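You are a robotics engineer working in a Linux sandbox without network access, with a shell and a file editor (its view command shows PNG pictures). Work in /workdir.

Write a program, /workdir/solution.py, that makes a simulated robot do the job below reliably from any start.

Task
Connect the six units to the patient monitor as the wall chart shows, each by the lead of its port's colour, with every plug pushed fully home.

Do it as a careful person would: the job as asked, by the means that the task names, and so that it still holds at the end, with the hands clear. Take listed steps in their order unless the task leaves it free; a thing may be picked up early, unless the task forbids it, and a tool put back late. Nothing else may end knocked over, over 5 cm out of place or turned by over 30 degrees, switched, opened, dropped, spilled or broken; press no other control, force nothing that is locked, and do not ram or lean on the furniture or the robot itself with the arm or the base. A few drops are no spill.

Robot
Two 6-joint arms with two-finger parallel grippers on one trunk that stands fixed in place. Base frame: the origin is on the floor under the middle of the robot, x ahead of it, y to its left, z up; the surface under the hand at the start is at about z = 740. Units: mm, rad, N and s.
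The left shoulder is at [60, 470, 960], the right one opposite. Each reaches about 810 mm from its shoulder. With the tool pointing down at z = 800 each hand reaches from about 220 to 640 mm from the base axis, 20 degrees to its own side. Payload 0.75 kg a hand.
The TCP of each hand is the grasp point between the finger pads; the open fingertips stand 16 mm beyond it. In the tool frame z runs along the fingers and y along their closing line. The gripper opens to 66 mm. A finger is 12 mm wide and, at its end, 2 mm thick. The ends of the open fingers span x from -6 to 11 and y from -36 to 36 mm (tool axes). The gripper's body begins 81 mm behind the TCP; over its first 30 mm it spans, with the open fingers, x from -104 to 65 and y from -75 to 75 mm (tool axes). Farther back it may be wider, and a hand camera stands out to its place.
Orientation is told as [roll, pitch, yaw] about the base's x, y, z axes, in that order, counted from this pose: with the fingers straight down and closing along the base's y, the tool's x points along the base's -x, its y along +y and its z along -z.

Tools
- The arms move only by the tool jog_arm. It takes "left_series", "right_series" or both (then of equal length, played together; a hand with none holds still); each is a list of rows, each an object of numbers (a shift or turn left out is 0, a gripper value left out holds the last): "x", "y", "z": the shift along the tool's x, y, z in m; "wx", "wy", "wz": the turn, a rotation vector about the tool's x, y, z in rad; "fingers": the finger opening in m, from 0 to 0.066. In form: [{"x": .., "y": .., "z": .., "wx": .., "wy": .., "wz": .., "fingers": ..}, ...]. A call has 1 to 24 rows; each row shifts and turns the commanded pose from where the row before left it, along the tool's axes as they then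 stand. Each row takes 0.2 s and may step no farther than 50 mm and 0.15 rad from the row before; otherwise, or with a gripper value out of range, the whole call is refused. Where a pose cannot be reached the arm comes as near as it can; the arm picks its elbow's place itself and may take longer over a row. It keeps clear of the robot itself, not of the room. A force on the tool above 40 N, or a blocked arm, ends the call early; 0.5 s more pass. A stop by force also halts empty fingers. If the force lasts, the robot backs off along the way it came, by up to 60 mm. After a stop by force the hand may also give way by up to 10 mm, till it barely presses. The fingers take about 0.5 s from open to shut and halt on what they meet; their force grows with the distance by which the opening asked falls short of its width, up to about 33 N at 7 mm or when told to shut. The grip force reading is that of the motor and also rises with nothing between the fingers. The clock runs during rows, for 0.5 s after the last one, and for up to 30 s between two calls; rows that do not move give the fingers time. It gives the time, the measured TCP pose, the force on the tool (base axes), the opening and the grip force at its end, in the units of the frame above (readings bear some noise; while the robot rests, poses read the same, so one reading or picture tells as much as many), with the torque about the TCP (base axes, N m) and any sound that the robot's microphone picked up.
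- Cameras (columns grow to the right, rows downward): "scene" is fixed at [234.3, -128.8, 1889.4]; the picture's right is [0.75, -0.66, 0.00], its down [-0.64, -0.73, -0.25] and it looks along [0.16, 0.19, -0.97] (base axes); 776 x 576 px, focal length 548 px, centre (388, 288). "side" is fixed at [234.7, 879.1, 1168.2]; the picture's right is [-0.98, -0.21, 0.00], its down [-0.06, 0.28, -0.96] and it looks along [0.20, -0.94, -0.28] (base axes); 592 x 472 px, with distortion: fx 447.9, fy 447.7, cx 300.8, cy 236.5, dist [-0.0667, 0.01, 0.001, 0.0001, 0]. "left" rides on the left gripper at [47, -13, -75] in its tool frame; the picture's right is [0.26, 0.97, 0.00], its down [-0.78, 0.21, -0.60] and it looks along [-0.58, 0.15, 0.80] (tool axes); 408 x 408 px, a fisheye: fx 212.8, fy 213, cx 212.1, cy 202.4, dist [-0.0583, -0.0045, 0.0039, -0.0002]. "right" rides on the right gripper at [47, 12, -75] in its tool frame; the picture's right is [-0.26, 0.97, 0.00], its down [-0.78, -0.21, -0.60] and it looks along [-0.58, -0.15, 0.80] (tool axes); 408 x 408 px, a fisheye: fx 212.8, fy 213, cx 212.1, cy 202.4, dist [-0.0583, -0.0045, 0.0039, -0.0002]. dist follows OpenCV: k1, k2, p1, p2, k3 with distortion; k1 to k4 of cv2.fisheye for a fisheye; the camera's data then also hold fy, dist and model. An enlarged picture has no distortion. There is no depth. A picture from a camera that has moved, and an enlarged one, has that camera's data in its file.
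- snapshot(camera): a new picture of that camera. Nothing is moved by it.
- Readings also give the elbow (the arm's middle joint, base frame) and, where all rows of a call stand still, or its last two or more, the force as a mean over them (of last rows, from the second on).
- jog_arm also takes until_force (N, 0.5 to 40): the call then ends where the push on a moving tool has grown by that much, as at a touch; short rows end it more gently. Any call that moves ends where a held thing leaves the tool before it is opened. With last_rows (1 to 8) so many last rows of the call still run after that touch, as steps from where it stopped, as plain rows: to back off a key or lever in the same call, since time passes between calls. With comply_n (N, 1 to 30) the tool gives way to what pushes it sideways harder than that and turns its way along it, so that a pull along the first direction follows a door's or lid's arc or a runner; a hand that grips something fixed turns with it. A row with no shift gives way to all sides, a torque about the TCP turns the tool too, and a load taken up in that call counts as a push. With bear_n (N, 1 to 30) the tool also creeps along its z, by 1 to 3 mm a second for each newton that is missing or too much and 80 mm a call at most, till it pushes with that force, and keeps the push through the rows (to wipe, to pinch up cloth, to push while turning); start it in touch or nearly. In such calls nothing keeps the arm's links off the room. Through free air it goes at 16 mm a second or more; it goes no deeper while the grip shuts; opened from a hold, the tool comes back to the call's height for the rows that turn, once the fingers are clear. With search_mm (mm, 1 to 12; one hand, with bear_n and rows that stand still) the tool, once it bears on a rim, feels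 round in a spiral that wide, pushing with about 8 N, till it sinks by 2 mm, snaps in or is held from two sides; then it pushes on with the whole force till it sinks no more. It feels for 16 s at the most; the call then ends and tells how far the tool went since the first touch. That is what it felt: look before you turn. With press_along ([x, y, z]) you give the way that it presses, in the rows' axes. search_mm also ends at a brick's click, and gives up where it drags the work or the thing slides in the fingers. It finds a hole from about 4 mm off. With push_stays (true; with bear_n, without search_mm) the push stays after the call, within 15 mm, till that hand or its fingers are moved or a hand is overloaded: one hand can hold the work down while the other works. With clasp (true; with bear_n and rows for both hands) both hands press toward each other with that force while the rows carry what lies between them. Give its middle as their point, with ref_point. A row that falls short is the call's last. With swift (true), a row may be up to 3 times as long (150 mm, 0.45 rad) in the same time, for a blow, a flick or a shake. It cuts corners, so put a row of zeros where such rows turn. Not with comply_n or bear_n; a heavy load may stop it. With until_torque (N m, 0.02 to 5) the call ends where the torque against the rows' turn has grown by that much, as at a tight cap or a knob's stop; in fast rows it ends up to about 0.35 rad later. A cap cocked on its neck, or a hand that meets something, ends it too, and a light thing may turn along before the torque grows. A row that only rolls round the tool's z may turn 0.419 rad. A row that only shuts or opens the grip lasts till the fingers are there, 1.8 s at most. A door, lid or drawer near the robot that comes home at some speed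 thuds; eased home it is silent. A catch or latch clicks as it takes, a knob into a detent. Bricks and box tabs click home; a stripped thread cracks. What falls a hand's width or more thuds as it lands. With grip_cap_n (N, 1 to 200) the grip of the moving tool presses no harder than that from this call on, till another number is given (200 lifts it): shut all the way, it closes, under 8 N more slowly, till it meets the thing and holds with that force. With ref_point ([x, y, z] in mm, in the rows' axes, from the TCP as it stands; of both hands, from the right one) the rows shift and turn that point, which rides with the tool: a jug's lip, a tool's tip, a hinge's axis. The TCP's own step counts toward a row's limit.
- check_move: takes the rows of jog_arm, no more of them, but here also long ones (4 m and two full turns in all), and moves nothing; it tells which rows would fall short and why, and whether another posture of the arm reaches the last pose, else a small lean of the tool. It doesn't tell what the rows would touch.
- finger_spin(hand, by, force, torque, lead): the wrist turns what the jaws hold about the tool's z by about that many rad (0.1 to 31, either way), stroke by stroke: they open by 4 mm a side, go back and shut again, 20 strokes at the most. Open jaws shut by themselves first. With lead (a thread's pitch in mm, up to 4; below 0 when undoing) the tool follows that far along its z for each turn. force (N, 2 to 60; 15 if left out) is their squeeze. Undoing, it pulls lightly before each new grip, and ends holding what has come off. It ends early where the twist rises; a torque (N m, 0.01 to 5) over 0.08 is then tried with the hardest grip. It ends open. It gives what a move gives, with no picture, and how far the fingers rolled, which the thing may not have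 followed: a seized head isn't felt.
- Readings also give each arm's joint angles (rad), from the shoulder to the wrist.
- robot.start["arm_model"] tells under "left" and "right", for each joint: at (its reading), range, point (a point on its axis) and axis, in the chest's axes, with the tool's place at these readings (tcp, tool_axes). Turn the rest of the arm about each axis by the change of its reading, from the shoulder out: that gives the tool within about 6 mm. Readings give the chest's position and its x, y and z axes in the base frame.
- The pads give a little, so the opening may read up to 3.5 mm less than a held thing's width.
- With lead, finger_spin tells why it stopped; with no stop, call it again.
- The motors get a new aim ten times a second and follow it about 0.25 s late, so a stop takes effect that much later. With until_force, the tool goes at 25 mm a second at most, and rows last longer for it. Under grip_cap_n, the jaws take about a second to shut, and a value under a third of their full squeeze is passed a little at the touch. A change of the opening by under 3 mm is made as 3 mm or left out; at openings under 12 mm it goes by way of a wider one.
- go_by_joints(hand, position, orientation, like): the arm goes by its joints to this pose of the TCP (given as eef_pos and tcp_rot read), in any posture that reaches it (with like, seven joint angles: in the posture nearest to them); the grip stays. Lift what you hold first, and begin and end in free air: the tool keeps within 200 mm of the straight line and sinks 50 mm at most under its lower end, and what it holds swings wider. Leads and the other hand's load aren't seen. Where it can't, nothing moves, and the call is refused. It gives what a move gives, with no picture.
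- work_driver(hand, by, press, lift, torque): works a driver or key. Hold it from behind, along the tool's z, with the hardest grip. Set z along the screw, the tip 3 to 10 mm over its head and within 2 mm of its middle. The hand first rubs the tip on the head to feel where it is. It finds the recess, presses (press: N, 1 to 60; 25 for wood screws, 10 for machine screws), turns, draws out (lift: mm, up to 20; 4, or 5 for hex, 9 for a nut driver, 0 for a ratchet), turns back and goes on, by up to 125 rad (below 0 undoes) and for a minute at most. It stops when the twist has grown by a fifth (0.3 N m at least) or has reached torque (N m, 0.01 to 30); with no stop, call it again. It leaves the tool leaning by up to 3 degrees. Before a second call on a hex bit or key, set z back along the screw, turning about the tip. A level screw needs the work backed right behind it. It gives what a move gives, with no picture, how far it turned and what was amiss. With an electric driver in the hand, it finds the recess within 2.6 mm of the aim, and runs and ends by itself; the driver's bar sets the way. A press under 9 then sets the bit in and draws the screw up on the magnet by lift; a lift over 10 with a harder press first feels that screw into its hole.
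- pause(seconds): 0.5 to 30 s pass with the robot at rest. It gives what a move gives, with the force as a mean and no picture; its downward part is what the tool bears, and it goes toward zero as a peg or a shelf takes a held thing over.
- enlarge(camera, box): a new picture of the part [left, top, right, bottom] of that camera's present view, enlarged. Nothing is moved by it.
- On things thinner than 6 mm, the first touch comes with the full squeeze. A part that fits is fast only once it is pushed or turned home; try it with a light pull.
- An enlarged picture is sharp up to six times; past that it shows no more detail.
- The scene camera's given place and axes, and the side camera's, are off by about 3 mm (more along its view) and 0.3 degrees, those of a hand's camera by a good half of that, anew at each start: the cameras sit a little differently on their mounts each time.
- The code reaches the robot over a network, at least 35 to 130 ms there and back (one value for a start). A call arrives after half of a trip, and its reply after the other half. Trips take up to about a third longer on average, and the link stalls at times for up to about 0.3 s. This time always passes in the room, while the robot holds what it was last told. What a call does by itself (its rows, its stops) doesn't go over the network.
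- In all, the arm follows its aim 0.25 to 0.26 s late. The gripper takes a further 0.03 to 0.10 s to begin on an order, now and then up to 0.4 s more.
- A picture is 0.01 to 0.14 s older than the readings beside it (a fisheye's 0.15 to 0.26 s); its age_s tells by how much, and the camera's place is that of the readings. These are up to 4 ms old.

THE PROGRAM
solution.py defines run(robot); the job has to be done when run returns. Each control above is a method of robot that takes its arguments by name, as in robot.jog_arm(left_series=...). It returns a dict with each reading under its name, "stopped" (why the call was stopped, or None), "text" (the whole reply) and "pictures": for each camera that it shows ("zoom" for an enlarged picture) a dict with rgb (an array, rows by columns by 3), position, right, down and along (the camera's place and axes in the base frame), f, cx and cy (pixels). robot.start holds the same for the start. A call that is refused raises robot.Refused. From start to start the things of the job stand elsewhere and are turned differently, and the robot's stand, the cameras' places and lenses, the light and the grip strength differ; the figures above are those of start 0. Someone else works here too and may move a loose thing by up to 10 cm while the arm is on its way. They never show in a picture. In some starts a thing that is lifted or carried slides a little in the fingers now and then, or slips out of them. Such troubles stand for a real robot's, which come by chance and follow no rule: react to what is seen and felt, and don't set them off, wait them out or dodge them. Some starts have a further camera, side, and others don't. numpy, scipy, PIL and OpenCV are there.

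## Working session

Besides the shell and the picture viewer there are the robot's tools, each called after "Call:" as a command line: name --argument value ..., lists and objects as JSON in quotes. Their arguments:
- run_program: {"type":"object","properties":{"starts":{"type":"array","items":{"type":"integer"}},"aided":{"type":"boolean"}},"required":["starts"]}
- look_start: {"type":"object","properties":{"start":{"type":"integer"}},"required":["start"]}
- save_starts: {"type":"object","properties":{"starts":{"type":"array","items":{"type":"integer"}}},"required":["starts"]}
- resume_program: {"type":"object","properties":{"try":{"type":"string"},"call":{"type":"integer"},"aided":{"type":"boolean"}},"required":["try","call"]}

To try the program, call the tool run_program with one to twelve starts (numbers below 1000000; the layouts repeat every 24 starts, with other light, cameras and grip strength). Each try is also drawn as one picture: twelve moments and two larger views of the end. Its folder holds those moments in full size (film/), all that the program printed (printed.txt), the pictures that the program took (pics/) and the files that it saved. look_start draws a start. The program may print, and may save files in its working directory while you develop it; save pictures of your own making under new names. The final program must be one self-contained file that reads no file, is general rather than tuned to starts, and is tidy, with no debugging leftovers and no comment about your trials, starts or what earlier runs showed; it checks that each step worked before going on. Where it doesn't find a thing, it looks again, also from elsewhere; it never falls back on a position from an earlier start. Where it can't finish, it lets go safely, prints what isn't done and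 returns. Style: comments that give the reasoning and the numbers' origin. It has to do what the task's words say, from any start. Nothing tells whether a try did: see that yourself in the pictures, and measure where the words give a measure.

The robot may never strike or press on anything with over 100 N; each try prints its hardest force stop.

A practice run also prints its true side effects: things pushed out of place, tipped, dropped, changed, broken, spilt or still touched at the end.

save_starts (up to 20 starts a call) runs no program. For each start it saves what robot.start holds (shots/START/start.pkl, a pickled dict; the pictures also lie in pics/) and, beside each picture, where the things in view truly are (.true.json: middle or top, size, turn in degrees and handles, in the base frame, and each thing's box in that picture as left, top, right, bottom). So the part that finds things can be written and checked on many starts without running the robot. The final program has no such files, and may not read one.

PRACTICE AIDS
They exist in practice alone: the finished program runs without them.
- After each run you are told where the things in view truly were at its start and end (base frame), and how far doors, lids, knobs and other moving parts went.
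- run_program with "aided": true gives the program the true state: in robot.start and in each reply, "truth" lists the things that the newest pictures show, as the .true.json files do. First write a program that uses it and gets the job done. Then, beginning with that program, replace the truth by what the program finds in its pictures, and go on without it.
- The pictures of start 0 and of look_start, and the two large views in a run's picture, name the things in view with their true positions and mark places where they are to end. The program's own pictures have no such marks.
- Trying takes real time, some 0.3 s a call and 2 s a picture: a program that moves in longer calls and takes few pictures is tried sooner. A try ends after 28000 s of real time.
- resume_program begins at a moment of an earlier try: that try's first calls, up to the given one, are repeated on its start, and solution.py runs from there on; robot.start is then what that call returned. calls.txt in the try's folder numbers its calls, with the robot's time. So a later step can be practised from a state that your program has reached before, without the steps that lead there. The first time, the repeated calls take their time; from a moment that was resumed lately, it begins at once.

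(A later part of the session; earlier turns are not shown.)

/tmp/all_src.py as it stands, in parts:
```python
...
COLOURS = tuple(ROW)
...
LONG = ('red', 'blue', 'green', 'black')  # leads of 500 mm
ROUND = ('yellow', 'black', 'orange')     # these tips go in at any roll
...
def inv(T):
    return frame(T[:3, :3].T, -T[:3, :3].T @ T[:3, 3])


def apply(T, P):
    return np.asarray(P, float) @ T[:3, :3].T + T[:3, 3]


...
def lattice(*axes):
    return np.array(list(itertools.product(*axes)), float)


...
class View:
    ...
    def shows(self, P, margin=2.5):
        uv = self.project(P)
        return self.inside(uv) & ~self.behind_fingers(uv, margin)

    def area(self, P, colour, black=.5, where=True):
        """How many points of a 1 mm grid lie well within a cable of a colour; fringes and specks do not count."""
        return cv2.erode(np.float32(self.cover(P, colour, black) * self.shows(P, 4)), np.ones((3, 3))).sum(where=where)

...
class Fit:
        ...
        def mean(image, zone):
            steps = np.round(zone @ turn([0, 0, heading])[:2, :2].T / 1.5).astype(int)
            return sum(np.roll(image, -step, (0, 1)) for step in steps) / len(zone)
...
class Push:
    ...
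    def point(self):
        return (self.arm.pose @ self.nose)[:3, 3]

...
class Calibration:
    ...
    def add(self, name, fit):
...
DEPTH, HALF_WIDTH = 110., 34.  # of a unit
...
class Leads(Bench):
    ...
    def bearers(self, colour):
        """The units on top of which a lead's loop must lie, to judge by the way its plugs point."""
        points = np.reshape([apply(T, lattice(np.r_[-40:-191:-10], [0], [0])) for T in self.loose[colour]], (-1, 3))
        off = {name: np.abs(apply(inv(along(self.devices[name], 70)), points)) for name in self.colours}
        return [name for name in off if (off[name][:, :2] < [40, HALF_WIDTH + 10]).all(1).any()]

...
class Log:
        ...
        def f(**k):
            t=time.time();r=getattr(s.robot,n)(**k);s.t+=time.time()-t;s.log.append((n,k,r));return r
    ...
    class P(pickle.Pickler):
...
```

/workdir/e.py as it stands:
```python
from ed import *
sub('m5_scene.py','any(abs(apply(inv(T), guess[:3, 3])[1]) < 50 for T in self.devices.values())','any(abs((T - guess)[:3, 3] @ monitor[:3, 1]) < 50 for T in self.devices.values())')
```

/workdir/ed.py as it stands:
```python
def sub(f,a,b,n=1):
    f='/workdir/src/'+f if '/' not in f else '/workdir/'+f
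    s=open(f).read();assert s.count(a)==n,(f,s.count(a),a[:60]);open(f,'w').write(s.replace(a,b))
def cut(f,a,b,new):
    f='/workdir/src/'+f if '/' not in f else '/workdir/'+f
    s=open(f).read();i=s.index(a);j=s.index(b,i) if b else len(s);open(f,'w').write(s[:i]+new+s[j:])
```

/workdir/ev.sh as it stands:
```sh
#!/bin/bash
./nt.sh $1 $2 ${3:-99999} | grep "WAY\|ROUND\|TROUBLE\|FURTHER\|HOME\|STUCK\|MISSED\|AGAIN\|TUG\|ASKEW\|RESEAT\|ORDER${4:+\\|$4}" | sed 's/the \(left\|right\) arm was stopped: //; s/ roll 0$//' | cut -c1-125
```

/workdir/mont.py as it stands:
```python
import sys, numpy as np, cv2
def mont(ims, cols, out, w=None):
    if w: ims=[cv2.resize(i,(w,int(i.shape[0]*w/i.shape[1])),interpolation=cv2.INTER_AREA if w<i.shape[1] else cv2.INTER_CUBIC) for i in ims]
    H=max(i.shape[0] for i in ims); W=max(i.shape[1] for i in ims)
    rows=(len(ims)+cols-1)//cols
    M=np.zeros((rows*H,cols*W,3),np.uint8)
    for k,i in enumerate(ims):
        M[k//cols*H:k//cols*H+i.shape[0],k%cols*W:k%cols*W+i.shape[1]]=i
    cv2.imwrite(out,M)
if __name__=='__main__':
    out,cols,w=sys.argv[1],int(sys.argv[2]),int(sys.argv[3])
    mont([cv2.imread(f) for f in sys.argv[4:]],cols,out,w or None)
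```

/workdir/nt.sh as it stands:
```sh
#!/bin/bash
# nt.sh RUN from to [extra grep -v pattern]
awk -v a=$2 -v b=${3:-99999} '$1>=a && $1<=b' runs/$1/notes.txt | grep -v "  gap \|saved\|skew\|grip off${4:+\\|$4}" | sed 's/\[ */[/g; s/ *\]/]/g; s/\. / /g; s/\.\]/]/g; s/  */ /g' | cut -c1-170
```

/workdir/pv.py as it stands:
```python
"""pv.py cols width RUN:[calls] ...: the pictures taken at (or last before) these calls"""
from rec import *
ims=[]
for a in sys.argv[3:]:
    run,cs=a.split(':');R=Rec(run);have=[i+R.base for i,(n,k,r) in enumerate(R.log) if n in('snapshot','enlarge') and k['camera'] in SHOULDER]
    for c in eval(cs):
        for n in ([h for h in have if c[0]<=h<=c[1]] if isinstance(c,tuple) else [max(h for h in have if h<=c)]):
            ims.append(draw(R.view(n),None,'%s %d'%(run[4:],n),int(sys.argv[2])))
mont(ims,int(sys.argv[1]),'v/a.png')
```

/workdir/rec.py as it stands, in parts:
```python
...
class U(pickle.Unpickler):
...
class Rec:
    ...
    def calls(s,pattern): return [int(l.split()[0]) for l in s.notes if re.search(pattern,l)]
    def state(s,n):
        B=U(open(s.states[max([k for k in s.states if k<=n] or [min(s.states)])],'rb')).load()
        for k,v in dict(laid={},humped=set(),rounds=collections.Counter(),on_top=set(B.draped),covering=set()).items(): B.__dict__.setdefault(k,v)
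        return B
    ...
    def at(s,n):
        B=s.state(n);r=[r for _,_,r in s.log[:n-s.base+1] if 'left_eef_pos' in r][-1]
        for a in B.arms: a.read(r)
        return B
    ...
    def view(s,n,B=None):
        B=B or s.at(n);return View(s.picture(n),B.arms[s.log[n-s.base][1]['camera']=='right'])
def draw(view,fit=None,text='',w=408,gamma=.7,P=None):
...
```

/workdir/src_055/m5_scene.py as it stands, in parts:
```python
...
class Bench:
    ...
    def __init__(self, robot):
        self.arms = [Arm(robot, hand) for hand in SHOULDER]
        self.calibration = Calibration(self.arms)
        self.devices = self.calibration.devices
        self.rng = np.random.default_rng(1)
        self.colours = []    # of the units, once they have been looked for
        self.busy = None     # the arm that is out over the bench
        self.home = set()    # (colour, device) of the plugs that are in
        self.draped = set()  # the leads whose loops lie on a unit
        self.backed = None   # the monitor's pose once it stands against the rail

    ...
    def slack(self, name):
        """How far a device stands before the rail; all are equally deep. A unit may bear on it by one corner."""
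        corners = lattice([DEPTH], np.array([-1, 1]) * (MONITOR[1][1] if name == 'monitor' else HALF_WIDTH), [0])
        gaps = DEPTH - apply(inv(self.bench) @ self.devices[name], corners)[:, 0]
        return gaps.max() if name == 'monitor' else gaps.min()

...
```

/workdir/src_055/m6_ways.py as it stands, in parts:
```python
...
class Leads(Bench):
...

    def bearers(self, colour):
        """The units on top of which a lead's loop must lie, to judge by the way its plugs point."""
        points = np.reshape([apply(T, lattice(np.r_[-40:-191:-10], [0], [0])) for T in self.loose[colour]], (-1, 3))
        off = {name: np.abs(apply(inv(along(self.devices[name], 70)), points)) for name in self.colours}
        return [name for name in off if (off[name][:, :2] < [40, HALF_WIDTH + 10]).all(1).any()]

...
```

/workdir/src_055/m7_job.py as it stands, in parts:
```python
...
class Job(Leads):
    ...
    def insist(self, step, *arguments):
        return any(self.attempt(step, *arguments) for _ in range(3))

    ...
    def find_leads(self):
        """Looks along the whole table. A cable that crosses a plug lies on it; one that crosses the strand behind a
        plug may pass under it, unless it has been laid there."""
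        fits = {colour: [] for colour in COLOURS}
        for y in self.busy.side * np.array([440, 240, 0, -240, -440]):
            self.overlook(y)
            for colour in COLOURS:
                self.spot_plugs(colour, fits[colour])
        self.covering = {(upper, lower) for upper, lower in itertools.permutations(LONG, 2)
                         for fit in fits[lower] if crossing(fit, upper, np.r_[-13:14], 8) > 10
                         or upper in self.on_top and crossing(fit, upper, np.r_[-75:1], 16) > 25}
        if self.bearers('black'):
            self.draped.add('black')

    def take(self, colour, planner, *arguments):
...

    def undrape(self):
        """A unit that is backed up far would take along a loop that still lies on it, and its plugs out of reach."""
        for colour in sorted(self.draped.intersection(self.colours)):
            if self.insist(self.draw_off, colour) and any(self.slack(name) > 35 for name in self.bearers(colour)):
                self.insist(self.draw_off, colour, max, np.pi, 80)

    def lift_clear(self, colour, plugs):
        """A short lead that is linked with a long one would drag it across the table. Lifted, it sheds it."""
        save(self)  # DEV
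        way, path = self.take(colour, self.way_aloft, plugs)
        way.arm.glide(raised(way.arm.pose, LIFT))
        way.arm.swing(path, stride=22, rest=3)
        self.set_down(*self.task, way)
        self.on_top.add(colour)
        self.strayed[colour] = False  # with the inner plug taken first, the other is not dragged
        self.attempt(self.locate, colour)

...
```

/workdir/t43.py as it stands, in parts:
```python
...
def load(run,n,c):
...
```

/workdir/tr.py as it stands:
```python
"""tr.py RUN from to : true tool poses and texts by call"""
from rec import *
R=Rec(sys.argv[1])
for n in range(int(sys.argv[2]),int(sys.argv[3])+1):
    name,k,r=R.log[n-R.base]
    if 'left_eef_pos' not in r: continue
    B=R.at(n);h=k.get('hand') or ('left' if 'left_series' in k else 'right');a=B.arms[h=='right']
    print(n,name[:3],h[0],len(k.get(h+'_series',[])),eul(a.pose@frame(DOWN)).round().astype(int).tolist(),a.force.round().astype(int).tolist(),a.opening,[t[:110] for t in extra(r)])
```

View /workdir/v/a.png

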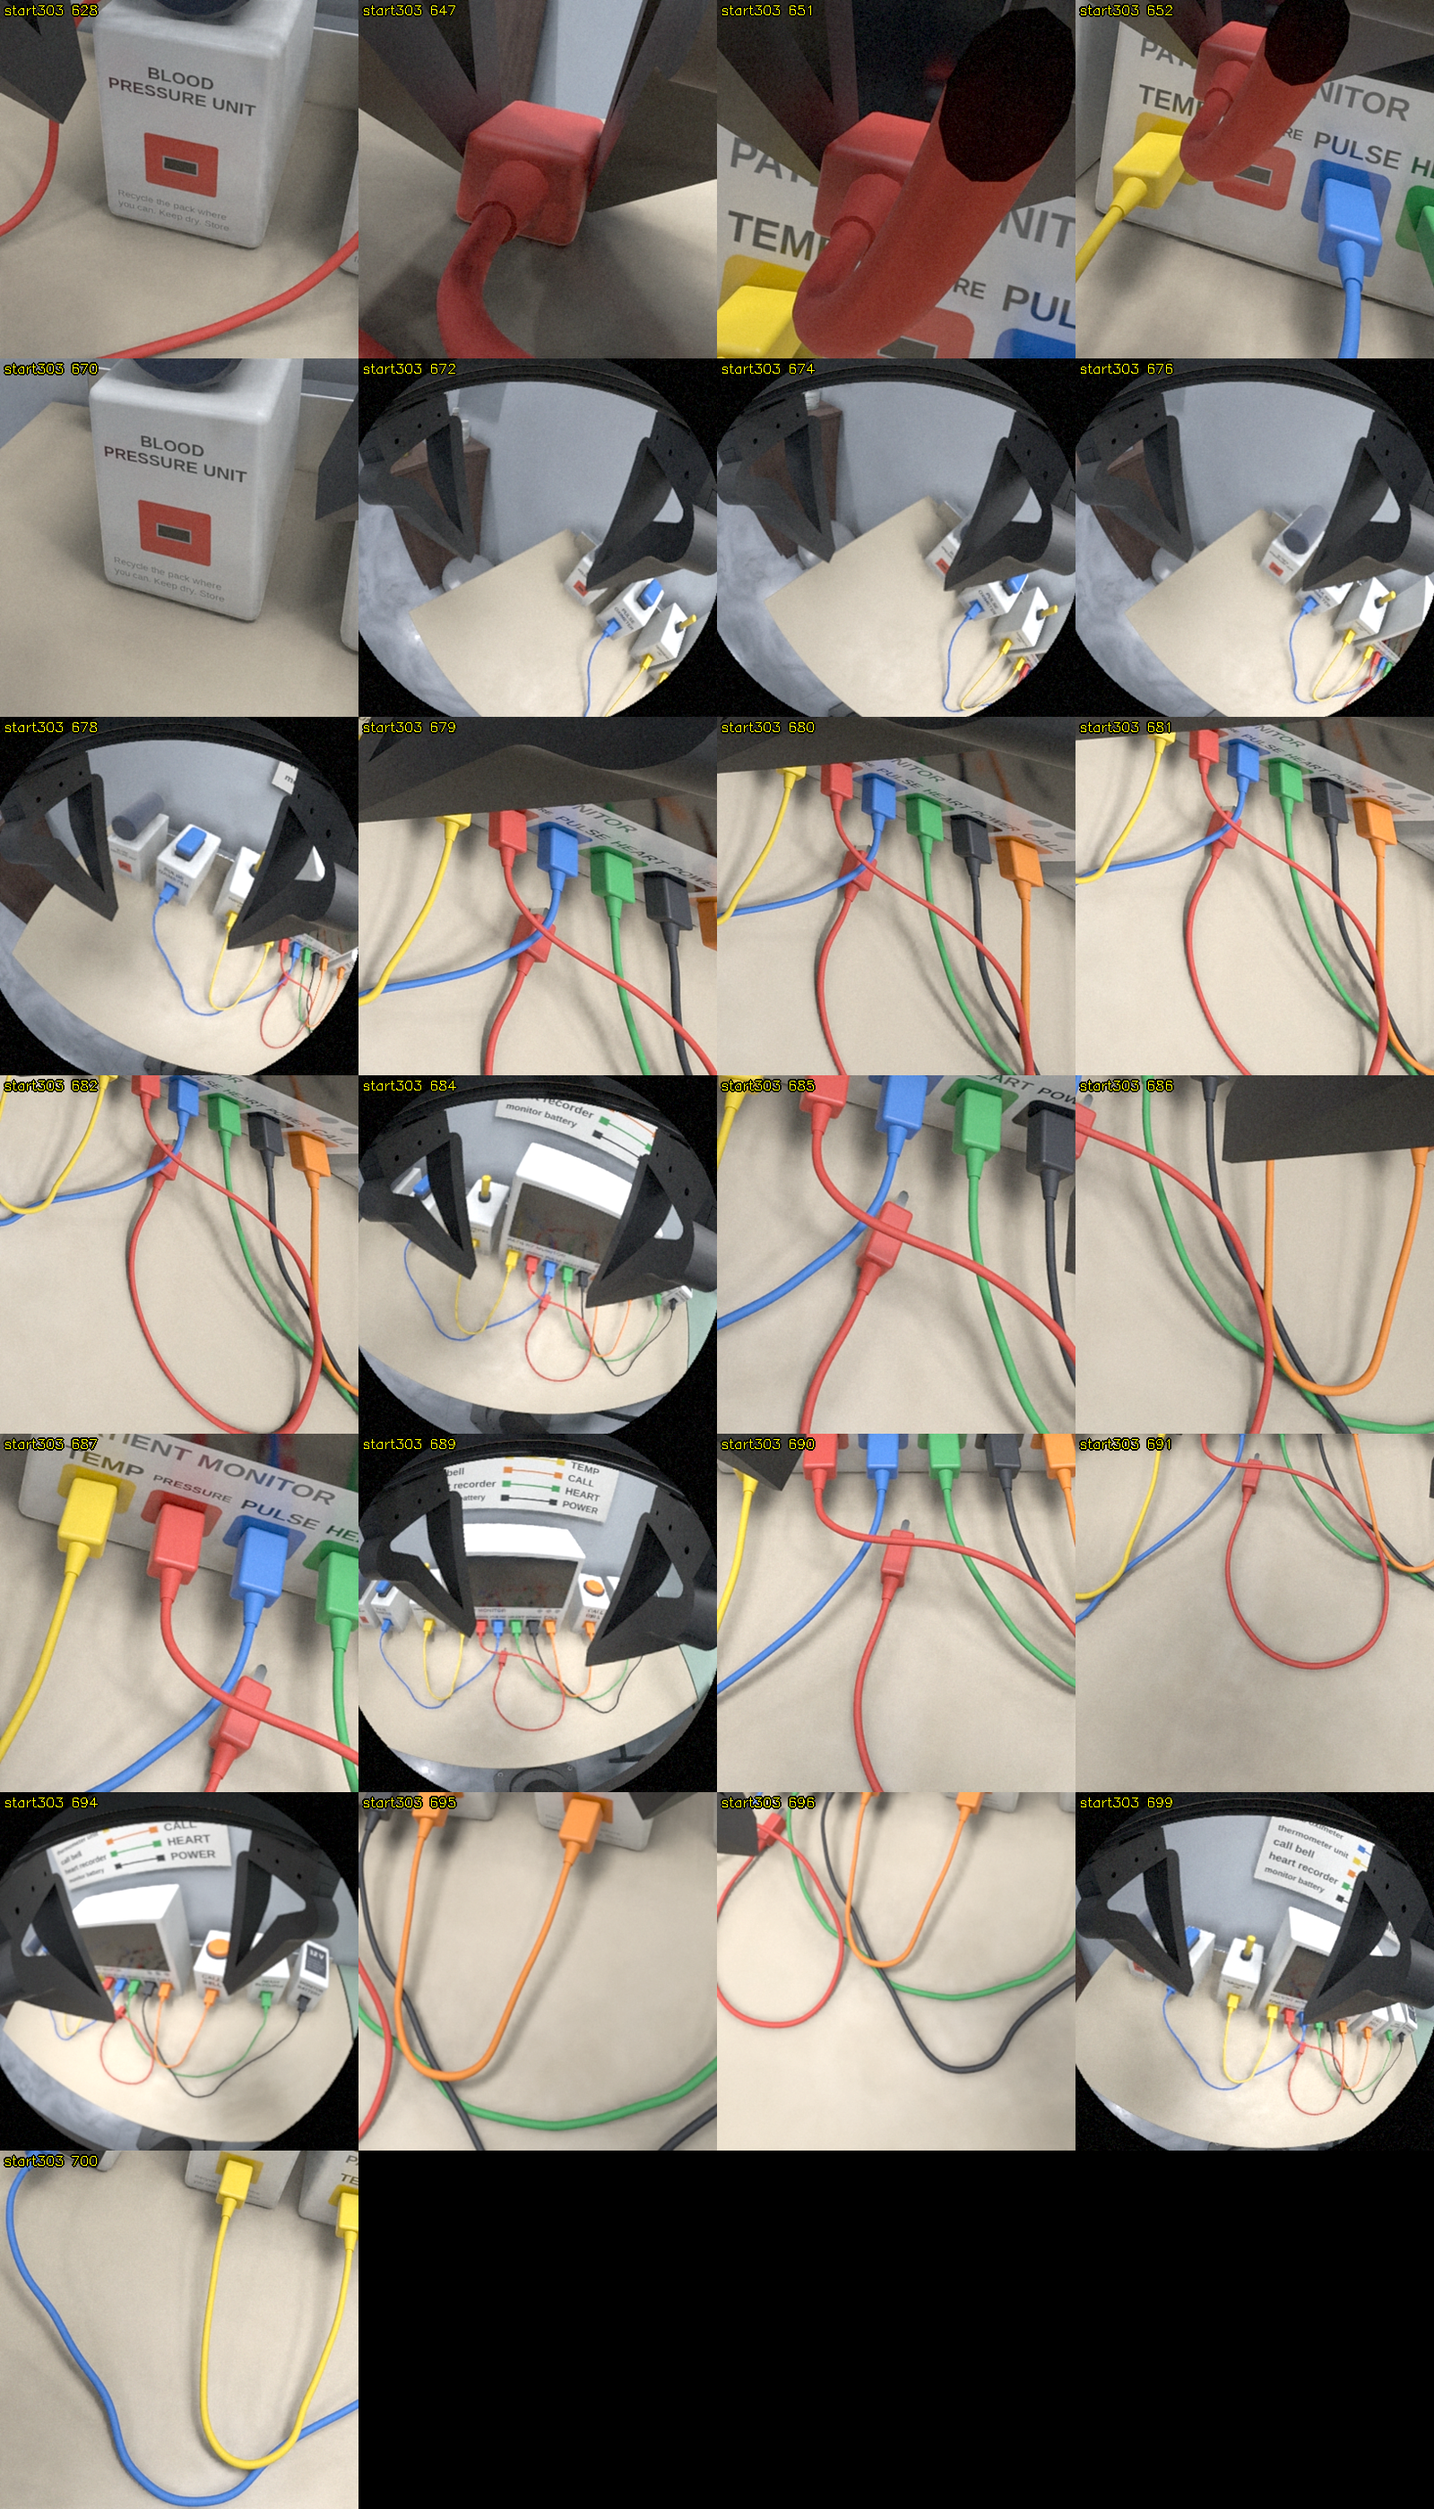

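```bash
cd /workdir && export OMP_NUM_THREADS=1; cat rec.py | head -50; cat t90.py | head -30
```

```text
"""offline access to a run: Rec(run).view(call) / .state(call) with the classes of src/"""
import sys,pickle,glob,re,copy,cv2,numpy as np
from mont import mont
src=''.join(re.sub(r'^from (\w+) import \*\n+','',open(f).read(),flags=re.M)+'\n' for f in sorted(glob.glob('/workdir/src/m*.py'))+['/workdir/exp/log.py'])
open('/tmp/all_src.py','w').write(src);exec(compile(src,'/tmp/all_src.py','exec'))
def note(*a): pass
class U(pickle.Unpickler):
    def persistent_load(s,p): return globals().get(p,Trouble)
class Rec:
    def __init__(s,run):
        s.dir=f'/workdir/runs/{run}';s.log=pickle.load(open(s.dir+'/log.pkl','rb'))
        m=re.search(r'restored (\S+)/state_(\d+)',open(s.dir+'/printed.txt').read());s.base=int(m.group(2)) if m else 0
        s.states={int(f.split('_')[-1][:-4]):f for f in glob.glob(s.dir+'/state_*.pkl')}
        if m: s.states.setdefault(s.base,f'/workdir/runs/{m.group(1)}/state_{s.base}.pkl')
        s.notes=[l.rstrip('\n') for l in open(s.dir+'/notes.txt')]
    def calls(s,pattern): return [int(l.split()[0]) for l in s.notes if re.search(pattern,l)]
    def state(s,n):
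        B=U(open(s.states[max([k for k in s.states if k<=n] or [min(s.states)])],'rb')).load()
        for k,v in dict(laid={},humped=set(),rounds=collections.Counter(),on_top=set(B.draped),covering=set()).items(): B.__dict__.setdefault(k,v)
        return B
    def colour(s,n): return [l.split()[2] for l in s.notes if re.match(r'\d+ (WAY|ROUND)',l) and int(l.split()[0])<=n][-1]
    def at(s,n):
        B=s.state(n);r=[r for _,_,r in s.log[:n-s.base+1] if 'left_eef_pos' in r][-1]
        for a in B.arms: a.read(r)
        return B
    def picture(s,n):
        p=dict(list(s.log[n-s.base][2]['pictures'].values())[0])
        if p['rgb'] is None:
            fs=sorted(glob.glob(s.dir+'/pics/*.png'),key=lambda f:int(f.split('/')[-1].split('_')[0]))
            after=sum(len(r.get('pictures',{})) for _,_,r in s.log[n-s.base:]);p['rgb']=cv2.imread(fs[-after])[:,:,::-1]
        if p['rgb'].ndim<3: p['rgb']=cv2.imdecode(p['rgb'],1)
        return p
    def view(s,n,B=None):
        B=B or s.at(n);return View(s.picture(n),B.arms[s.log[n-s.base][1]['camera']=='right'])
def draw(view,fit=None,text='',w=408,gamma=.7,P=None):
    im=(255*np.clip(view.rgb[:,:,::-1]/220,0,1)**gamma).astype(np.uint8);k=w/im.shape[1];im=cv2.resize(im,None,fx=k,fy=k,interpolation=cv2.INTER_CUBIC)
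    dot=lambda p,c:cv2.circle(im,tuple(np.clip((np.array(p)+.5)*k*8-4,-9999,99999).astype(int).tolist()),int(8*max(1,k*.7)),c,-1,cv2.LINE_AA,3)
    if fit is not None and hasattr(fit,'debug'):
        Q,edges,normals,good,seen=fit.debug
        for p,e,n,g,s in zip(view.project(apply(fit.pose,Q)),edges,normals,good,seen):
            dot(p,(255,128,0) if not s else (0,255,0) if g and abs((p-e)@n)<1.5 else (255,0,255))
    for p in [] if P is None else view.project(P): dot(p,(255,255,0))
    im=im[::-1,::-1].copy();cv2.putText(im,text,(4,16),0,.5,(0,0,0),3);cv2.putText(im,text,(4,16),0,.5,(0,255,255),1);return im
from rec import *
ims=[]
for run in sys.argv[1:]:
    R=Rec(run);n=R.calls(r'ROUND \w+ off')[0];c=R.colour(n)
    m=[k for k in R.calls(r'(WAY|ROUND) %s (monitor|%s)'%(c,c))][0]
    snaps=[i for i,(name,k,r) in enumerate(R.log) if name=='snapshot']
    for k in (max(s for s in snaps if s<=n),min(s for s in snaps if s>n),max(s for s in snaps if s<=m)):
        ims.append(draw(R.view(k),None,'',640)[230:600,70:570].copy());cv2.putText(ims[-1],'%s %d'%(run,k),(4,16),0,.5,(0,255,255),1)
mont(ims,3,'v/a.png')
```

```bash
cd /workdir && export OMP_NUM_THREADS=1; cat > t96.py <<'E'
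from rec import *
import os
rows=collections.defaultdict(collections.Counter)
for d in sorted(glob.glob('runs/04[1-7]*')+glob.glob('runs/05[0345]*')):
    st=sorted((int(f.split('_')[-1][:-4]),f) for f in glob.glob(d+'/state_*.pkl'))
    if len(st)<2 or 'start' not in d: continue
    try: A,B=[U(open(f,'rb')).load() for _,f in st[:2]]
    except Exception as e: continue
    if not hasattr(B,'loose'): continue
    B.devices=A.devices;B.colours=A.colours
    rows[int(d.split('start')[1])%24][','.join(sorted(c[:3] for c in A.draped))+' | '+' '.join(c[:3]+':'+'+'.join(b[:3] for b in B.bearers(c)) for c in COLOURS if B.bearers(c))]+=1
for l in sorted(rows): print(l,dict(rows[l]))
E
python3 t96.py
```

```text
0 {' | ': 3}
1 {' | red:blu': 1}
2 {' | ': 9}
3 {' | ': 4}
4 {' | blu:yel ora:yel': 2}
6 {'gre | gre:bla': 12}
7 {' | ': 1}
8 {' | bla:ora': 3}
9 {' | ': 17}
10 {' | ': 1}
11 {' | ': 1}
12 {' | ': 2}
13 {'gre | gre:bla': 7}
14 {' | ': 9}
15 {'red | red:red': 7, ' | red:red': 1}
16 {' | ': 2}
17 {'gre | gre:bla': 16}
18 {' | ora:yel': 1, 'ora,yel | ora:yel': 1}
19 {' | ': 3}
20 {' | bla:ora': 3}
21 {' | ': 4}
22 {' | ': 11}
23 {' | ': 7}
```

```bash
cd /workdir && export OMP_NUM_THREADS=1; ls shots | tr '\n' ' '; ls shots/1 shots/1/pics; python3 - <<'E'
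import json,glob
for s in range(24):
    seen={}
    for f in glob.glob(f'shots/{s}/**/*.true.json',recursive=True):
        t=json.load(open(f))
        t=t if isinstance(t,list) else t.get('things',t)
        for x in t:
            if 'lead' in x['name']: seen[x['name']]=x['middle'][2]
    print(s,{k:v for k,v in seen.items() if v>748})
E
python3 - <<'E'
import glob
print([d[5:] for d in sorted(glob.glob('runs/04[1-7]*')+glob.glob('runs/05[0345]*')) if int(d.split('start')[1])%24 in (1,4,18)])
E
```

```text
0 1 10 11 12 13 14 15 16 17 18 19 2 20 21 22 23 3 4 5 6 7 8 9 shots/1:
pics
start.pkl

shots/1/pics:
000_left.json
000_left.png
000_left.true.json
000_right.json
000_right.png
000_right.true.json
000_scene.json
000_scene.png
000_scene.true.json
000_side.json
000_side.png
000_side.true.json
['041_start76', '041_start90', '042_start97', '045_start4', '055_start306']Traceback (most recent call last):
  File "<stdin>", line 8, in <module>
KeyError: 'middle'
```

```bash
cd /workdir && export OMP_NUM_THREADS=1; head -c 500 shots/1/pics/000_scene.true.json; echo; cat > t97.py <<'E'
from rec import *
ims=[]
for run in sys.argv[1:]:
    R=Rec(run);n=min(R.states)
    snaps=[i for i,(name,k,r) in enumerate(R.log) if name=='snapshot' and i>n][:5]
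    vs=sorted(((k,R.view(k)) for k in snaps),key=lambda v:-v[1].eye[1])[:3]
    for k,v in vs:
        ims.append(draw(v,None,'',640)[200:570,70:570].copy());cv2.putText(ims[-1],'%s %d'%(run,k),(4,16),0,.5,(0,255,255),1)
mont(ims,3,'v/a.png')
E
python3 t97.py 042_start97 041_start76 055_start306; ./ev.sh 055_start306 1 420 | cut -c1-130
```

```text
{"time_s": 0.0, "things": [{"name": "red lead", "centre": [382.0, 382.0, 743.0], "corners": [[312.0, 304.0, 742.0], [340.0, 291.0, 742.0], [451.0, 476.0, 747.0], [446.0, 489.0, 747.0]], "top_z": 747.0, "box": [242, 274, 284, 335]}, {"name": "red plug", "centre": [395.0, 494.0, 747.0], "size": [18.0, 14.0, 49.0], "yaw": 21.0, "tilt": 90, "foot_top_z": [740.0, 754.0], "box": [221, 278, 242, 288]}, {"name": "red plug", "centre": [438.0, 510.0, 747.0], "size": [18.0, 14.0, 49.0], "yaw": 21.0, "tilt"
66 ROUND orange way_off [404 152 747 -1 -0 -115] left [0 0 0 6] [283 127 -75]
85 TROUBLE the yellow lead cannot be drawn off what it lies on
89 TROUBLE the yellow lead cannot be drawn off what it lies on
93 TROUBLE the yellow lead cannot be drawn off what it lies on
202 ORDER ('orange', 'yellow', 'black', 'green', 'blue', 'red')
212 ROUND orange orange [284 125 747 0 -2 -77] right [-25 0 0 6] [292 -24 -77] pivot
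257 HOME orange orange [36.7 0.8 -1.9]
269 WAY orange monitor [357 -87 754 -24 15 74] right [45 0 24 1] 
298 STUCK orange monitor [24.4 1.5 -0.1] roll 45
315 AGAIN ora/mon home
326 ROUND yellow yellow [293 26 744 0 -0 110] left [-25 0 0 6] [293 26 90] pivot
363 HOME yellow yellow [30.5 -0.7 0.4]
371 WAY yellow monitor [400 93 746 0 -1 -65] left [45 0 0 1] 
400 HOME yellow monitor [31.4 0 0.4]
411 ROUND black monitor [478 -350 749 -2 -1 -112] right [0 0 12 6] [478 -350 -52] pivot
```

View /workdir/v/a.png

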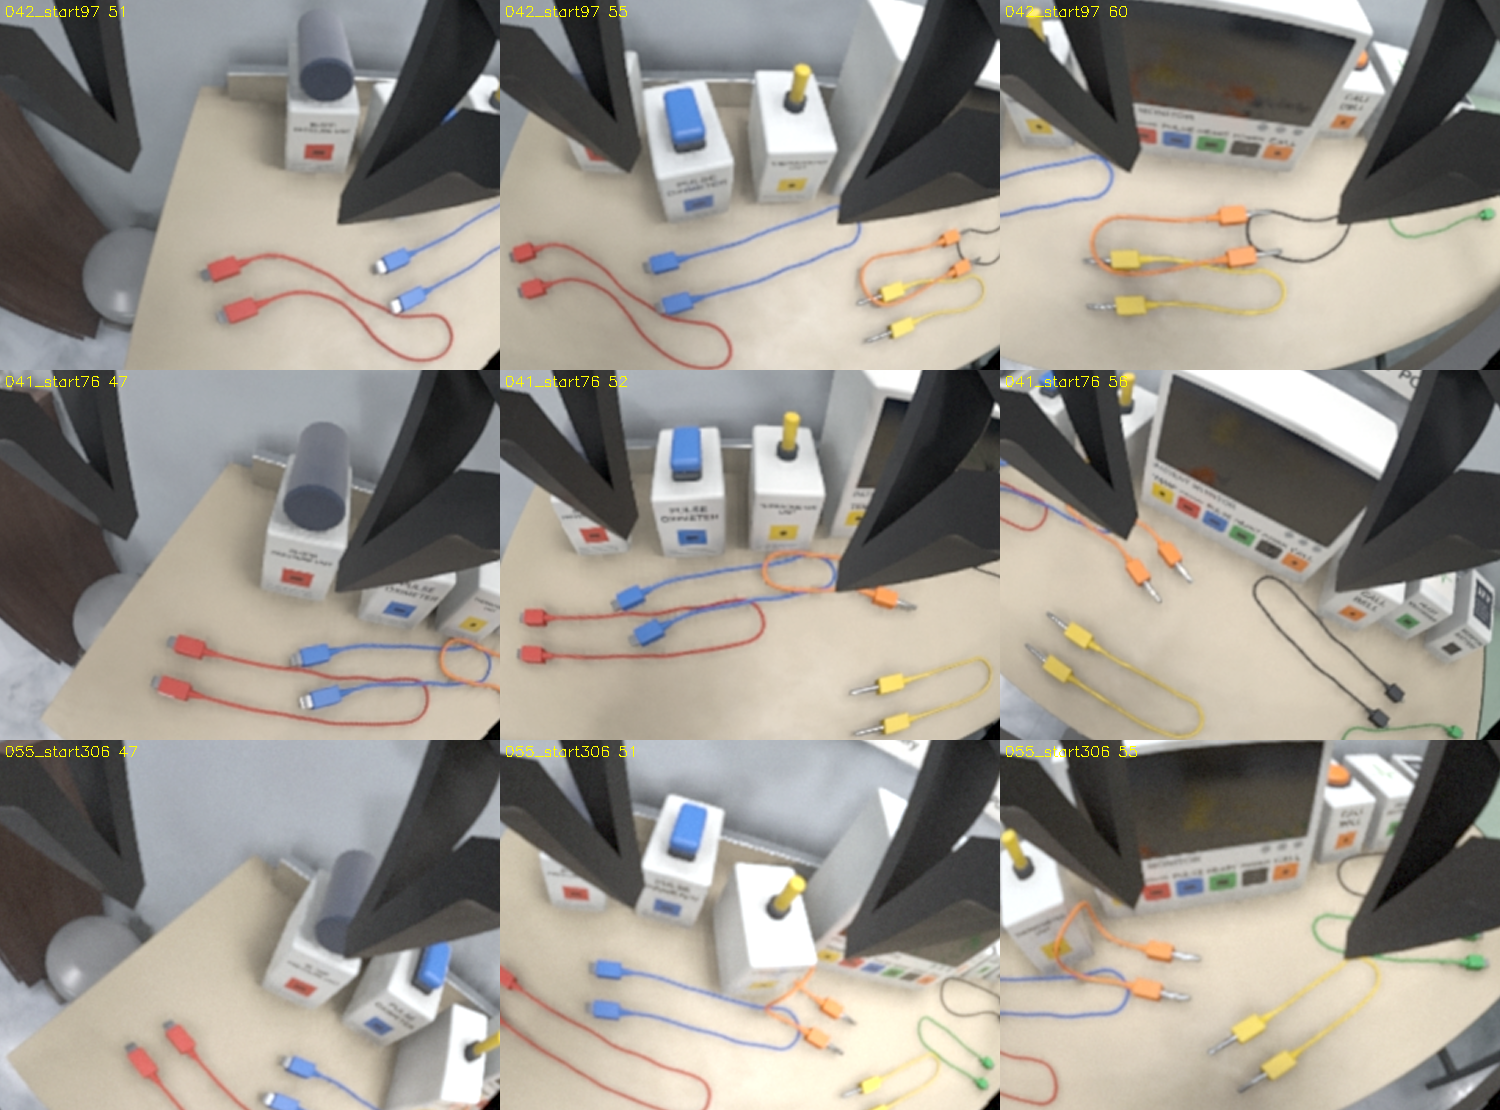

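```bash
cd /workdir && export OMP_NUM_THREADS=1; cat > t98.py <<'E'
from rec import *
ims=[]
for a in sys.argv[1:]:
    run,c,u=a.split(':');R=Rec(run);n=min(R.states);B=R.state(n);dev=B.devices[u];out=[]
    last=min(R.calls(r'ROUND \w+ (way_)?off|backed '+u+'|(WAY|ROUND) '+c))
    for k in [i for i,(name,kw,r) in enumerate(R.log) if name=='enlarge' and 20<i<min(last,80)]:
        v=R.view(k,R.at(k));P=apply(dev,lattice([0],np.r_[-40:41],np.r_[18:61]).reshape(81,-1,3))
        if v.shows(P).mean()>.5:
            e=apply(inv(dev),v.eye).round();out.append((k,e.astype(int).tolist(),int(v.area(P,c))))
            if len(out)<3 and c=='red' and u=='red': ims.append(draw(v,None,'%s %d'%(run,k),300,P=P[::10,::14].reshape(-1,3)))
    print(a,out)
mont(ims[:10],5,'v/a.png')
E
python3 t98.py 055_start303:red:red 054_start255:red:red 054_start279:red:red 053_start255:red:red 047_start207:red:red 047_start231:red:red 046_start159:red:red 042_start97:red:blue 041_start76:blue:yellow 041_start76:orange:yellow 041_start90:orange:yellow 055_start306:orange:yellow
```

```text
055_start303:red:red [(33, [-226, -624, 95], 0), (36, [-249, -625, 119], 0), (56, [-247, -76, 167], 13)]
054_start255:red:red [(33, [-222, -624, 96], 0), (38, [-185, -630, 153], 0), (53, [-215, -114, 193], 0)]
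054_start279:red:red [(33, [-222, -625, 96], 0), (38, [-185, -630, 153], 0), (57, [-254, -115, 198], 18)]
053_start255:red:red [(33, [-224, -625, 95], 0), (36, [-247, -626, 119], 0), (52, [-219, -86, 194], 14)]
047_start207:red:red [(33, [-225, -623, 94], 0), (38, [-190, -627, 153], 0), (53, [-214, -112, 192], 0)]
047_start231:red:red [(33, [-222, -625, 95], 0), (38, [-186, -629, 153], 0), (57, [-251, -113, 199], 22)]
046_start159:red:red [(33, [-223, -624, 95], 0), (38, [-185, -629, 153], 0), (57, [-251, -113, 198], 19)]
042_start97:red:blue [(35, [-334, -400, 97], 0), (37, [-328, -453, 268], 0), (47, [-208, 51, 192], 0), (49, [-200, 122, 167], 0), (57, [-154, 27, 297], 0)]
041_start76:blue:yellow [(21, [-195, -272, 253], 0), (25, [-159, -460, 202], 0), (30, [-282, -267, 218], 0), (36, [-157, -432, 269], 0), (43, [-246, 51, 200], 0)]
041_start76:orange:yellow [(21, [-195, -272, 253], 0), (25, [-159, -460, 202], 0), (30, [-282, -267, 218], 0), (36, [-157, -432, 269], 0), (43, [-246, 51, 200], 0)]
041_start90:orange:yellow [(27, [-282, -322, 187], 69), (32, [-330, -277, 120], 63), (34, [-285, -285, 253], 88), (43, [-143, 146, 189], 0), (54, [-118, 142, 270], 53)]
055_start306:orange:yellow [(27, [-286, -323, 184], 95), (29, [-245, -329, 103], 93), (36, [-267, -330, 181], 96), (43, [-136, 164, 197], 33), (53, [-93, 142, 314], 45)]
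```

View /workdir/v/a.png

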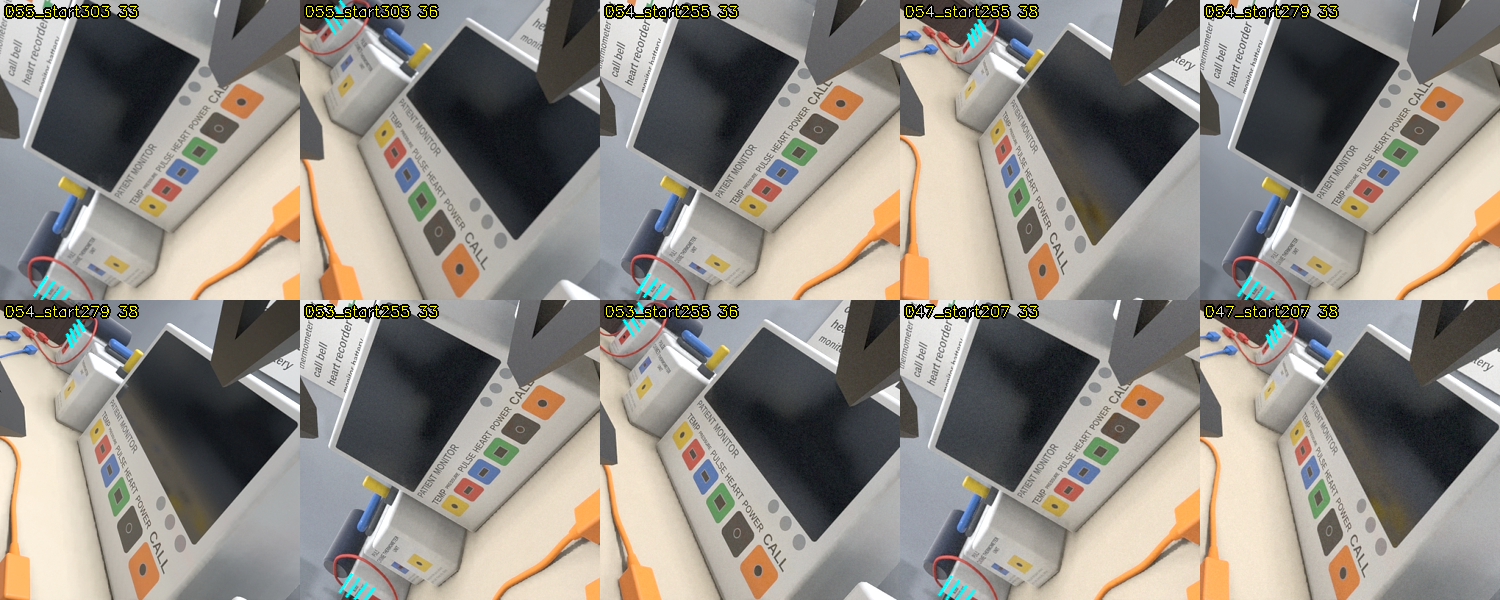

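```bash
cd /workdir && export OMP_NUM_THREADS=1; cat > t96.py <<'E'
from rec import *
rows=collections.defaultdict(collections.Counter)
for d in sorted(glob.glob('runs/04[1-7]*')+glob.glob('runs/05[0-5]*')):
    st=sorted((int(f.split('_')[-1][:-4]),f) for f in glob.glob(d+'/state_*.pkl'))
    if len(st)<2 or 'start' not in d: continue
    try: A,B=[U(open(f,'rb')).load() for _,f in st[:2]]
    except Exception as e: continue
    B.devices=A.devices;B.colours=A.colours
    for c in COLOURS:
        for b in B.bearers(c):
            out=[]
            for T in sorted(B.loose[c],key=lambda T:-T[0,3]):
                s=np.r_[-20:-251:-10];P=apply(inv(B.devices[b])@T,lattice(s,[0],[0]))
                hit=(np.abs(P[:,1])<HALF_WIDTH+10)&(P[:,0]>0)&(P[:,0]<110)
                out.append('%d@%d'%(-s[hit][0],round(P[hit][0,0],-1)) if hit.any() else '-')
            rows[int(d.split('start')[1])%24][c[:3]+':'+b[:3]+' '+' '.join(out)]+=1
for l in sorted(rows): print(l,dict(rows[l]))
E
python3 t96.py
```

```text
1 {'red:blu 180@30 -': 1}
4 {'blu:yel 140@10 200@10': 1, 'ora:yel 110@10 -': 1, 'blu:yel 150@20 190@0': 1, 'ora:yel 100@10 -': 1}
6 {'gre:bla 90@10 -': 11, 'gre:bla 100@20 -': 1}
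8 {'bla:ora 140@10 190@0': 2, 'bla:ora 150@20 190@0': 1}
13 {'gre:bla 100@10 -': 2, 'gre:bla 100@10 150@0': 2, 'gre:bla 100@10 150@10': 1, 'gre:bla 90@0 140@0': 1, 'gre:bla 100@0 150@0': 1}
15 {'red:red 70@0 140@0': 7, 'red:red 70@10 140@0': 1}
17 {'gre:bla 110@0 -': 9, 'gre:bla 100@0 -': 7}
18 {'ora:yel 100@0': 1, 'ora:yel 80@20 110@0': 1}
20 {'bla:ora 160@30 220@0': 3}
```

```bash
cd /workdir && export OMP_NUM_THREADS=1; cat > e_.py <<'E'
from ed import *
cut('m7_job.py','    def undrape(self','    def lift_clear(self','''    def undrape(self):
        """A loop lies on a unit if one of its plugs points there from close by; or from farther off, if it has been
        seen before a unit's face, or is black and cannot be. A unit that is backed up far would take along a loop that
        still lies on it, and its plugs out of reach."""
        for colour in self.colours:
            length = 190 if colour in self.draped | {'black'} else 140 if colour in LONG else 80
            if (self.bearers(colour, length) and self.insist(self.draw_off, colour)
                    and any(self.slack(name) > 35 for name in self.bearers(colour, 190))):
                self.insist(self.draw_off, colour, max, np.pi, 80)

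''')
sub('m7_job.py','''        if self.bearers('black'):
            self.draped.add('black')
''','')
sub('m6_ways.py','''    def bearers(self, colour):
        """The units on top of which a lead's loop must lie, to judge by the way its plugs point."""
        points = np.reshape([apply(T, lattice(np.r_[-40:-191:-10], [0], [0])) for T in self.loose[colour]], (-1, 3))
''','''    def bearers(self, colour, length):
        """The units into which a lead's cable would run within so many mm, if it went on straight from its plugs."""
        points = np.reshape([apply(T, lattice(np.r_[-length:-39:10], [0], [0])) for T in self.loose[colour]], (-1, 3))
''')
sub('m5_scene.py',"# the leads whose loops lie on a unit","# the leads that are seen to hang before a unit's face")
E
python3 e_.py; cat > t96.py <<'E'
from rec import *
rows=collections.defaultdict(collections.Counter)
for d in sorted(glob.glob('runs/04[1-7]*')+glob.glob('runs/05[0-5]*')):
    st=sorted((int(f.split('_')[-1][:-4]),f) for f in glob.glob(d+'/state_*.pkl'))
    if len(st)<2 or 'start' not in d: continue
    try: A,B=[U(open(f,'rb')).load() for _,f in st[:2]]
    except Exception as e: continue
    B.devices=A.devices;B.colours=A.colours
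    rows[int(d.split('start')[1])%24][' '.join(c[:3]+str(min(l for l in range(50,200,10) if B.bearers(c,l))) for c in COLOURS if B.bearers(c,190))]+=1
for l in sorted(rows):
    if any(rows[l]): print(l,dict(rows[l]))
E
python3 t96.py; ./nt.sh 055_start303 818 1100 "fit\|push\|near\|beside" | grep -v "port .* 0\.[0-5]" | cut -c1-130 | head -70
```

```text
1 {'red190': 1}
4 {'blu190 ora160': 1, 'blu180 ora170': 1}
6 {'gre150': 7, 'gre140': 4, 'gre130': 1}
8 {'bla180': 2, 'bla170': 1}
13 {'gre140': 7}
15 {'red120': 8}
17 {'gre170': 16}
18 {'ora150': 1, 'ora100': 1}
20 {'bla180': 3}
818 HOME red red [11.2 -0.2 -0.7] roll 0
825 port red 70 1.00 [-1.16 -0.2 -0.05 -0.01 -0 -0.21]
825 CHECK red red 130 0.83 [0.2 -0 -0 1.7 0.3 0.2] 1.00
827 CHECK blue blue 94 0.82 [-0.3 -0.7 -0 -1 -0 1.1] 1.00
829 port yellow 74 1.00 [-0.07 -0.21 -0.17 -0.01 -0 -0.03]
829 CHECK yellow yellow 139 0.89 [0.1 0 -0.1 0.7 0.1 -0.2] 1.00
831 CHECK yellow monitor 97 0.85 [-0 -0 -0 -5.4 -0.1 -0] 1.00
833 CHECK red monitor 35 0.22 [-3.4 -0.4 0 -0.1 -0 -0.1] 0.25
835 CHECK red monitor 27 0.24 [-8.1 -1.1 0 0.5 -0 -0.1] 0.75
837 CHECK red monitor 24 0.16 [-3.6 1.1 0 -0.5 -0 0.2] 0.08
839 CHECK blue monitor 134 0.86 [-1.1 0.3 -0 1.2 -0.1 -0.7] 1.00
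841 CHECK green monitor 111 0.77 [-0.2 -0.3 -0 0.6 -0.1 0.7] 1.00
843 CHECK black monitor 78 0.68 [-0 0.1 -0 8.9 -0 0.3] 1.00
845 CHECK orange monitor 99 0.85 [-0.3 -0 -0 -3.8 -0.1 0.1] 1.00
848 CHECK orange orange 146 0.95 [-0 0.1 -0 -7.2 -0.1 -0] 1.00
850 CHECK green green 99 0.87 [-0.1 0.4 -0 -0.5 -0 -0.9] 1.00
852 CHECK black black 84 0.74 [-0.1 0.2 -0.1 8.1 -0 0.1] 1.00
884 TROUBLE the red plug lies out of reach
887 port blue 63 1.00 [-0.19 -0.36 -0.05 -0.02 -0 -0.08]
902 port red 72 1.00 [-0.23 -0.09 -0.08 -0.03 -0 -0.04]
905 TROUBLE the red plug lies out of reach
920 TUG red [550 92 749 -2 5 -73] [519 138 748 0 0 150] left [45 1 0 2] [425 314 748 0 0 150]
928 cable 2.5
937 TROUBLE the left arm was stopped: stopped in row 5 (left hand): the arm was blocked (hand on something outside); the commanded
947 TROUBLE the left arm was stopped: stopped in row 14 (left hand): the force on the tool passed its limit at 47 N (the readings 
949 TROUBLE the left arm was stopped: stopped in row 7 (left hand): the arm was blocked (hand on something outside); the commanded
953 WAY red monitor [458 259 747 -10 8 -72] left [45 0 0 1] 
955 standoff 94 0.98 [3.2 -2.3 3.4 2.8 -4.7 -2.6] [458 255 751 -7 3 -74]
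960 shut 17.1 of 18.0 5.0
964 in hand 111 0.99 [-0.8 0.7 1.4 -0.6 -9 1] 16.8
964 ASKEW [401 174 748 0 0 -7]
969 pivoted 17.6 5.1 [-0.8 -0.1 -0.1 0.2 -0.3 -0.1]
971 in hand 108 0.97 [0 0.6 3.4 -0.2 -8.2 0.5] 16.8
971 RESEAT
974 shut 12.6 of 18.0 1
975 ASKEW [401 175 748 0 0 -7]
982 port blue 69 1.00 [0.05 -0.01 -0.08 -0.02 -0 -0.09]
992 TROUBLE the right arm was stopped: stopped in row 11 (right hand): the force on the tool passed its limit at 40 N (the reading
996 port red 72 1.00 [0.23 -0.28 -0.26 -0.02 -0 -0.14]
1001 ROUND red monitor [479 124 747 90 7 -33] left [20 0 -90 6] [431 405 27] 
1003 standoff 88 0.90 [-0.9 4.1 -1.2 -179.4 -0.2 7.7] [479 126 752 -89 -1 -34]
1003 ROUND red monitor [479 126 752 -89 -1 -34] left [20 0 90 6] [379 263 -14] 
1005 standoff 84 0.88 [-0 0.3 -0.1 -0.1 -0.2 0.5] [479 126 751 -89 -0 -33]
1006 TROUBLE the left arm was stopped: stopped in row 6 (left hand): the force on the tool passed its limit at 43 N (the readings 
1011 port yellow 55 0.90 [3.17 21.51 -0.33 -0 -0.02 -2.58]
1019 TROUBLE the right arm was stopped: stopped in row 16 (right hand): the force on the tool passed its limit at 45 N (the readin
1028 ROUND red monitor [480 125 746 89 6 -35] left [20 0 -90 6] [379 262 -15] 
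1030 standoff 91 0.92 [-0.9 5.2 0 2.6 -1.2 8.3] [480 125 752 91 -2 -36]
1031 TROUBLE the left arm was stopped: stopped in row 5 (left hand): the force on the tool passed its limit at 42 N (the readings 
1046 TUG red [480 125 746 89 6 -35] [428 160 748 0 0 -50] left [0 0 0 2] [341 254 748 0 0 -50]
1049 TROUBLE the left arm was stopped: stopped in row 3 (left hand): the force on the tool passed its limit at 42 N (the readings 
1057 port orange 60 1.00 [-0.02 -0.35 -0.12 -0.01 -0.03 -0]
1087 backed monitor [37.7 -11.8 6.7]
1091 TROUBLE a device that stands off the rail cannot be reached
1094 port red 70 1.00 [-0.8 -0.16 -0.09 -0.03 -0.01 -0.06]
1097 ROUND red monitor [489 122 752 89 1 -26] left [0 1 -90 6] [355 234 -6] 
1100 standoff 84 0.92 [0.2 -0.9 0.7 1.2 0.1 1.5] [489 121 751 90 -1 -26]
```

```bash
cd /workdir && export OMP_NUM_THREADS=1; for r in "710 714" "935 950" "990 993" "1004 1007" "1017 1020"; do python3 tr.py 055_start303 $r | cut -c1-110; done; python3 pv.py 4 380 "055_start303:[826,880,945,951,986,999,1026,1095]"
```

```text
710 jog l 4 [435, 91, 760, 0, -45, -20] [-5, 6, 7] 2.8 []
711 jog l 4 [434, 92, 775, 1, -45, -20] [4, -5, -7] 2.8 []
712 jog l 13 [523, 144, 777, 0, -44, -24] [-19, 2, 7] 2.8 []
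713 jog l 5 [526, 140, 770, 0, -45, -25] [-29, 1, 14] 2.8 ['stopped in row 5 (left hand): the arm was blocked 
714 go_ l 0 [525, 140, 769, 0, -45, -24] [-3, 2, 2] 2.8 []
935 jog l 9 [512, 337, 896, -5, -30, 0] [1, 0, -5] 66.1 []
937 jog l 6 [522, 292, 900, -18, -27, 13] [-10, 26, 6] 66.1 ['stopped in row 5 (left hand): the arm was blocke
938 go_ l 0 [523, 293, 900, -18, -27, 14] [0, 1, -2] 66.1 []
939 jog l 12 [340, 471, 1149, 0, -20, 0] [-1, 0, -5] 66.1 []
940 jog r 15 [440, -144, 897, -4, -18, 24] [-6, -5, 1] 65.8 []
942 jog r 6 [434, -235, 890, -1, -18, 14] [7, 5, -2] 65.8 []
944 jog r 6 [410, -316, 925, -1, -19, -2] [7, 4, -2] 65.8 []
946 jog r 10 [345, -468, 1147, 0, -20, 0] [1, 1, -4] 65.8 []
947 jog l 16 [516, 177, 978, -6, -26, -15] [1, -2, 6] 66.1 ['stopped in row 14 (left hand): the force on the t
948 go_ l 0 [515, 177, 978, -6, -26, -15] [-5, 3, -1] 66.1 []
949 jog l 10 [532, 256, 971, -1, -30, -14] [-7, 5, -2] 66.1 ['stopped in row 7 (left hand): the arm was blocke
950 go_ l 0 [532, 254, 972, -1, -30, -14] [4, -2, 1] 66.1 []
990 jog r 7 [410, -318, 917, 2, -19, -4] [7, 4, -1] 65.8 []
992 jog r 15 [497, -32, 939, 6, -25, 5] [-2, -2, 3] 65.2 ['stopped in row 11 (right hand): the force on the to
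993 go_ r 0 [497, -32, 940, 5, -25, 5] [-6, -8, -3] 65.8 []
1004 jog l 5 [480, 117, 826, 0, -22, -33] [10, -9, 3] 21.0 []
1006 jog l 7 [489, 112, 824, 0, -25, -33] [1, 0, 1] 21.0 ['stopped in row 6 (left hand): the force on the tool
1007 go_ l 0 [489, 112, 824, 0, -25, -33] [-3, 2, 1] 21.0 []
1017 jog r 6 [389, -318, 909, 1, -20, 3] [6, 4, -1] 65.8 []
1019 jog r 20 [501, -30, 938, -4, -27, 11] [0, 1, 5] 64.1 ['stopped in row 16 (right hand): the force on the t
1020 go_ r 0 [502, -30, 938, -4, -28, 11] [7, 10, 2] 61.9 []
```

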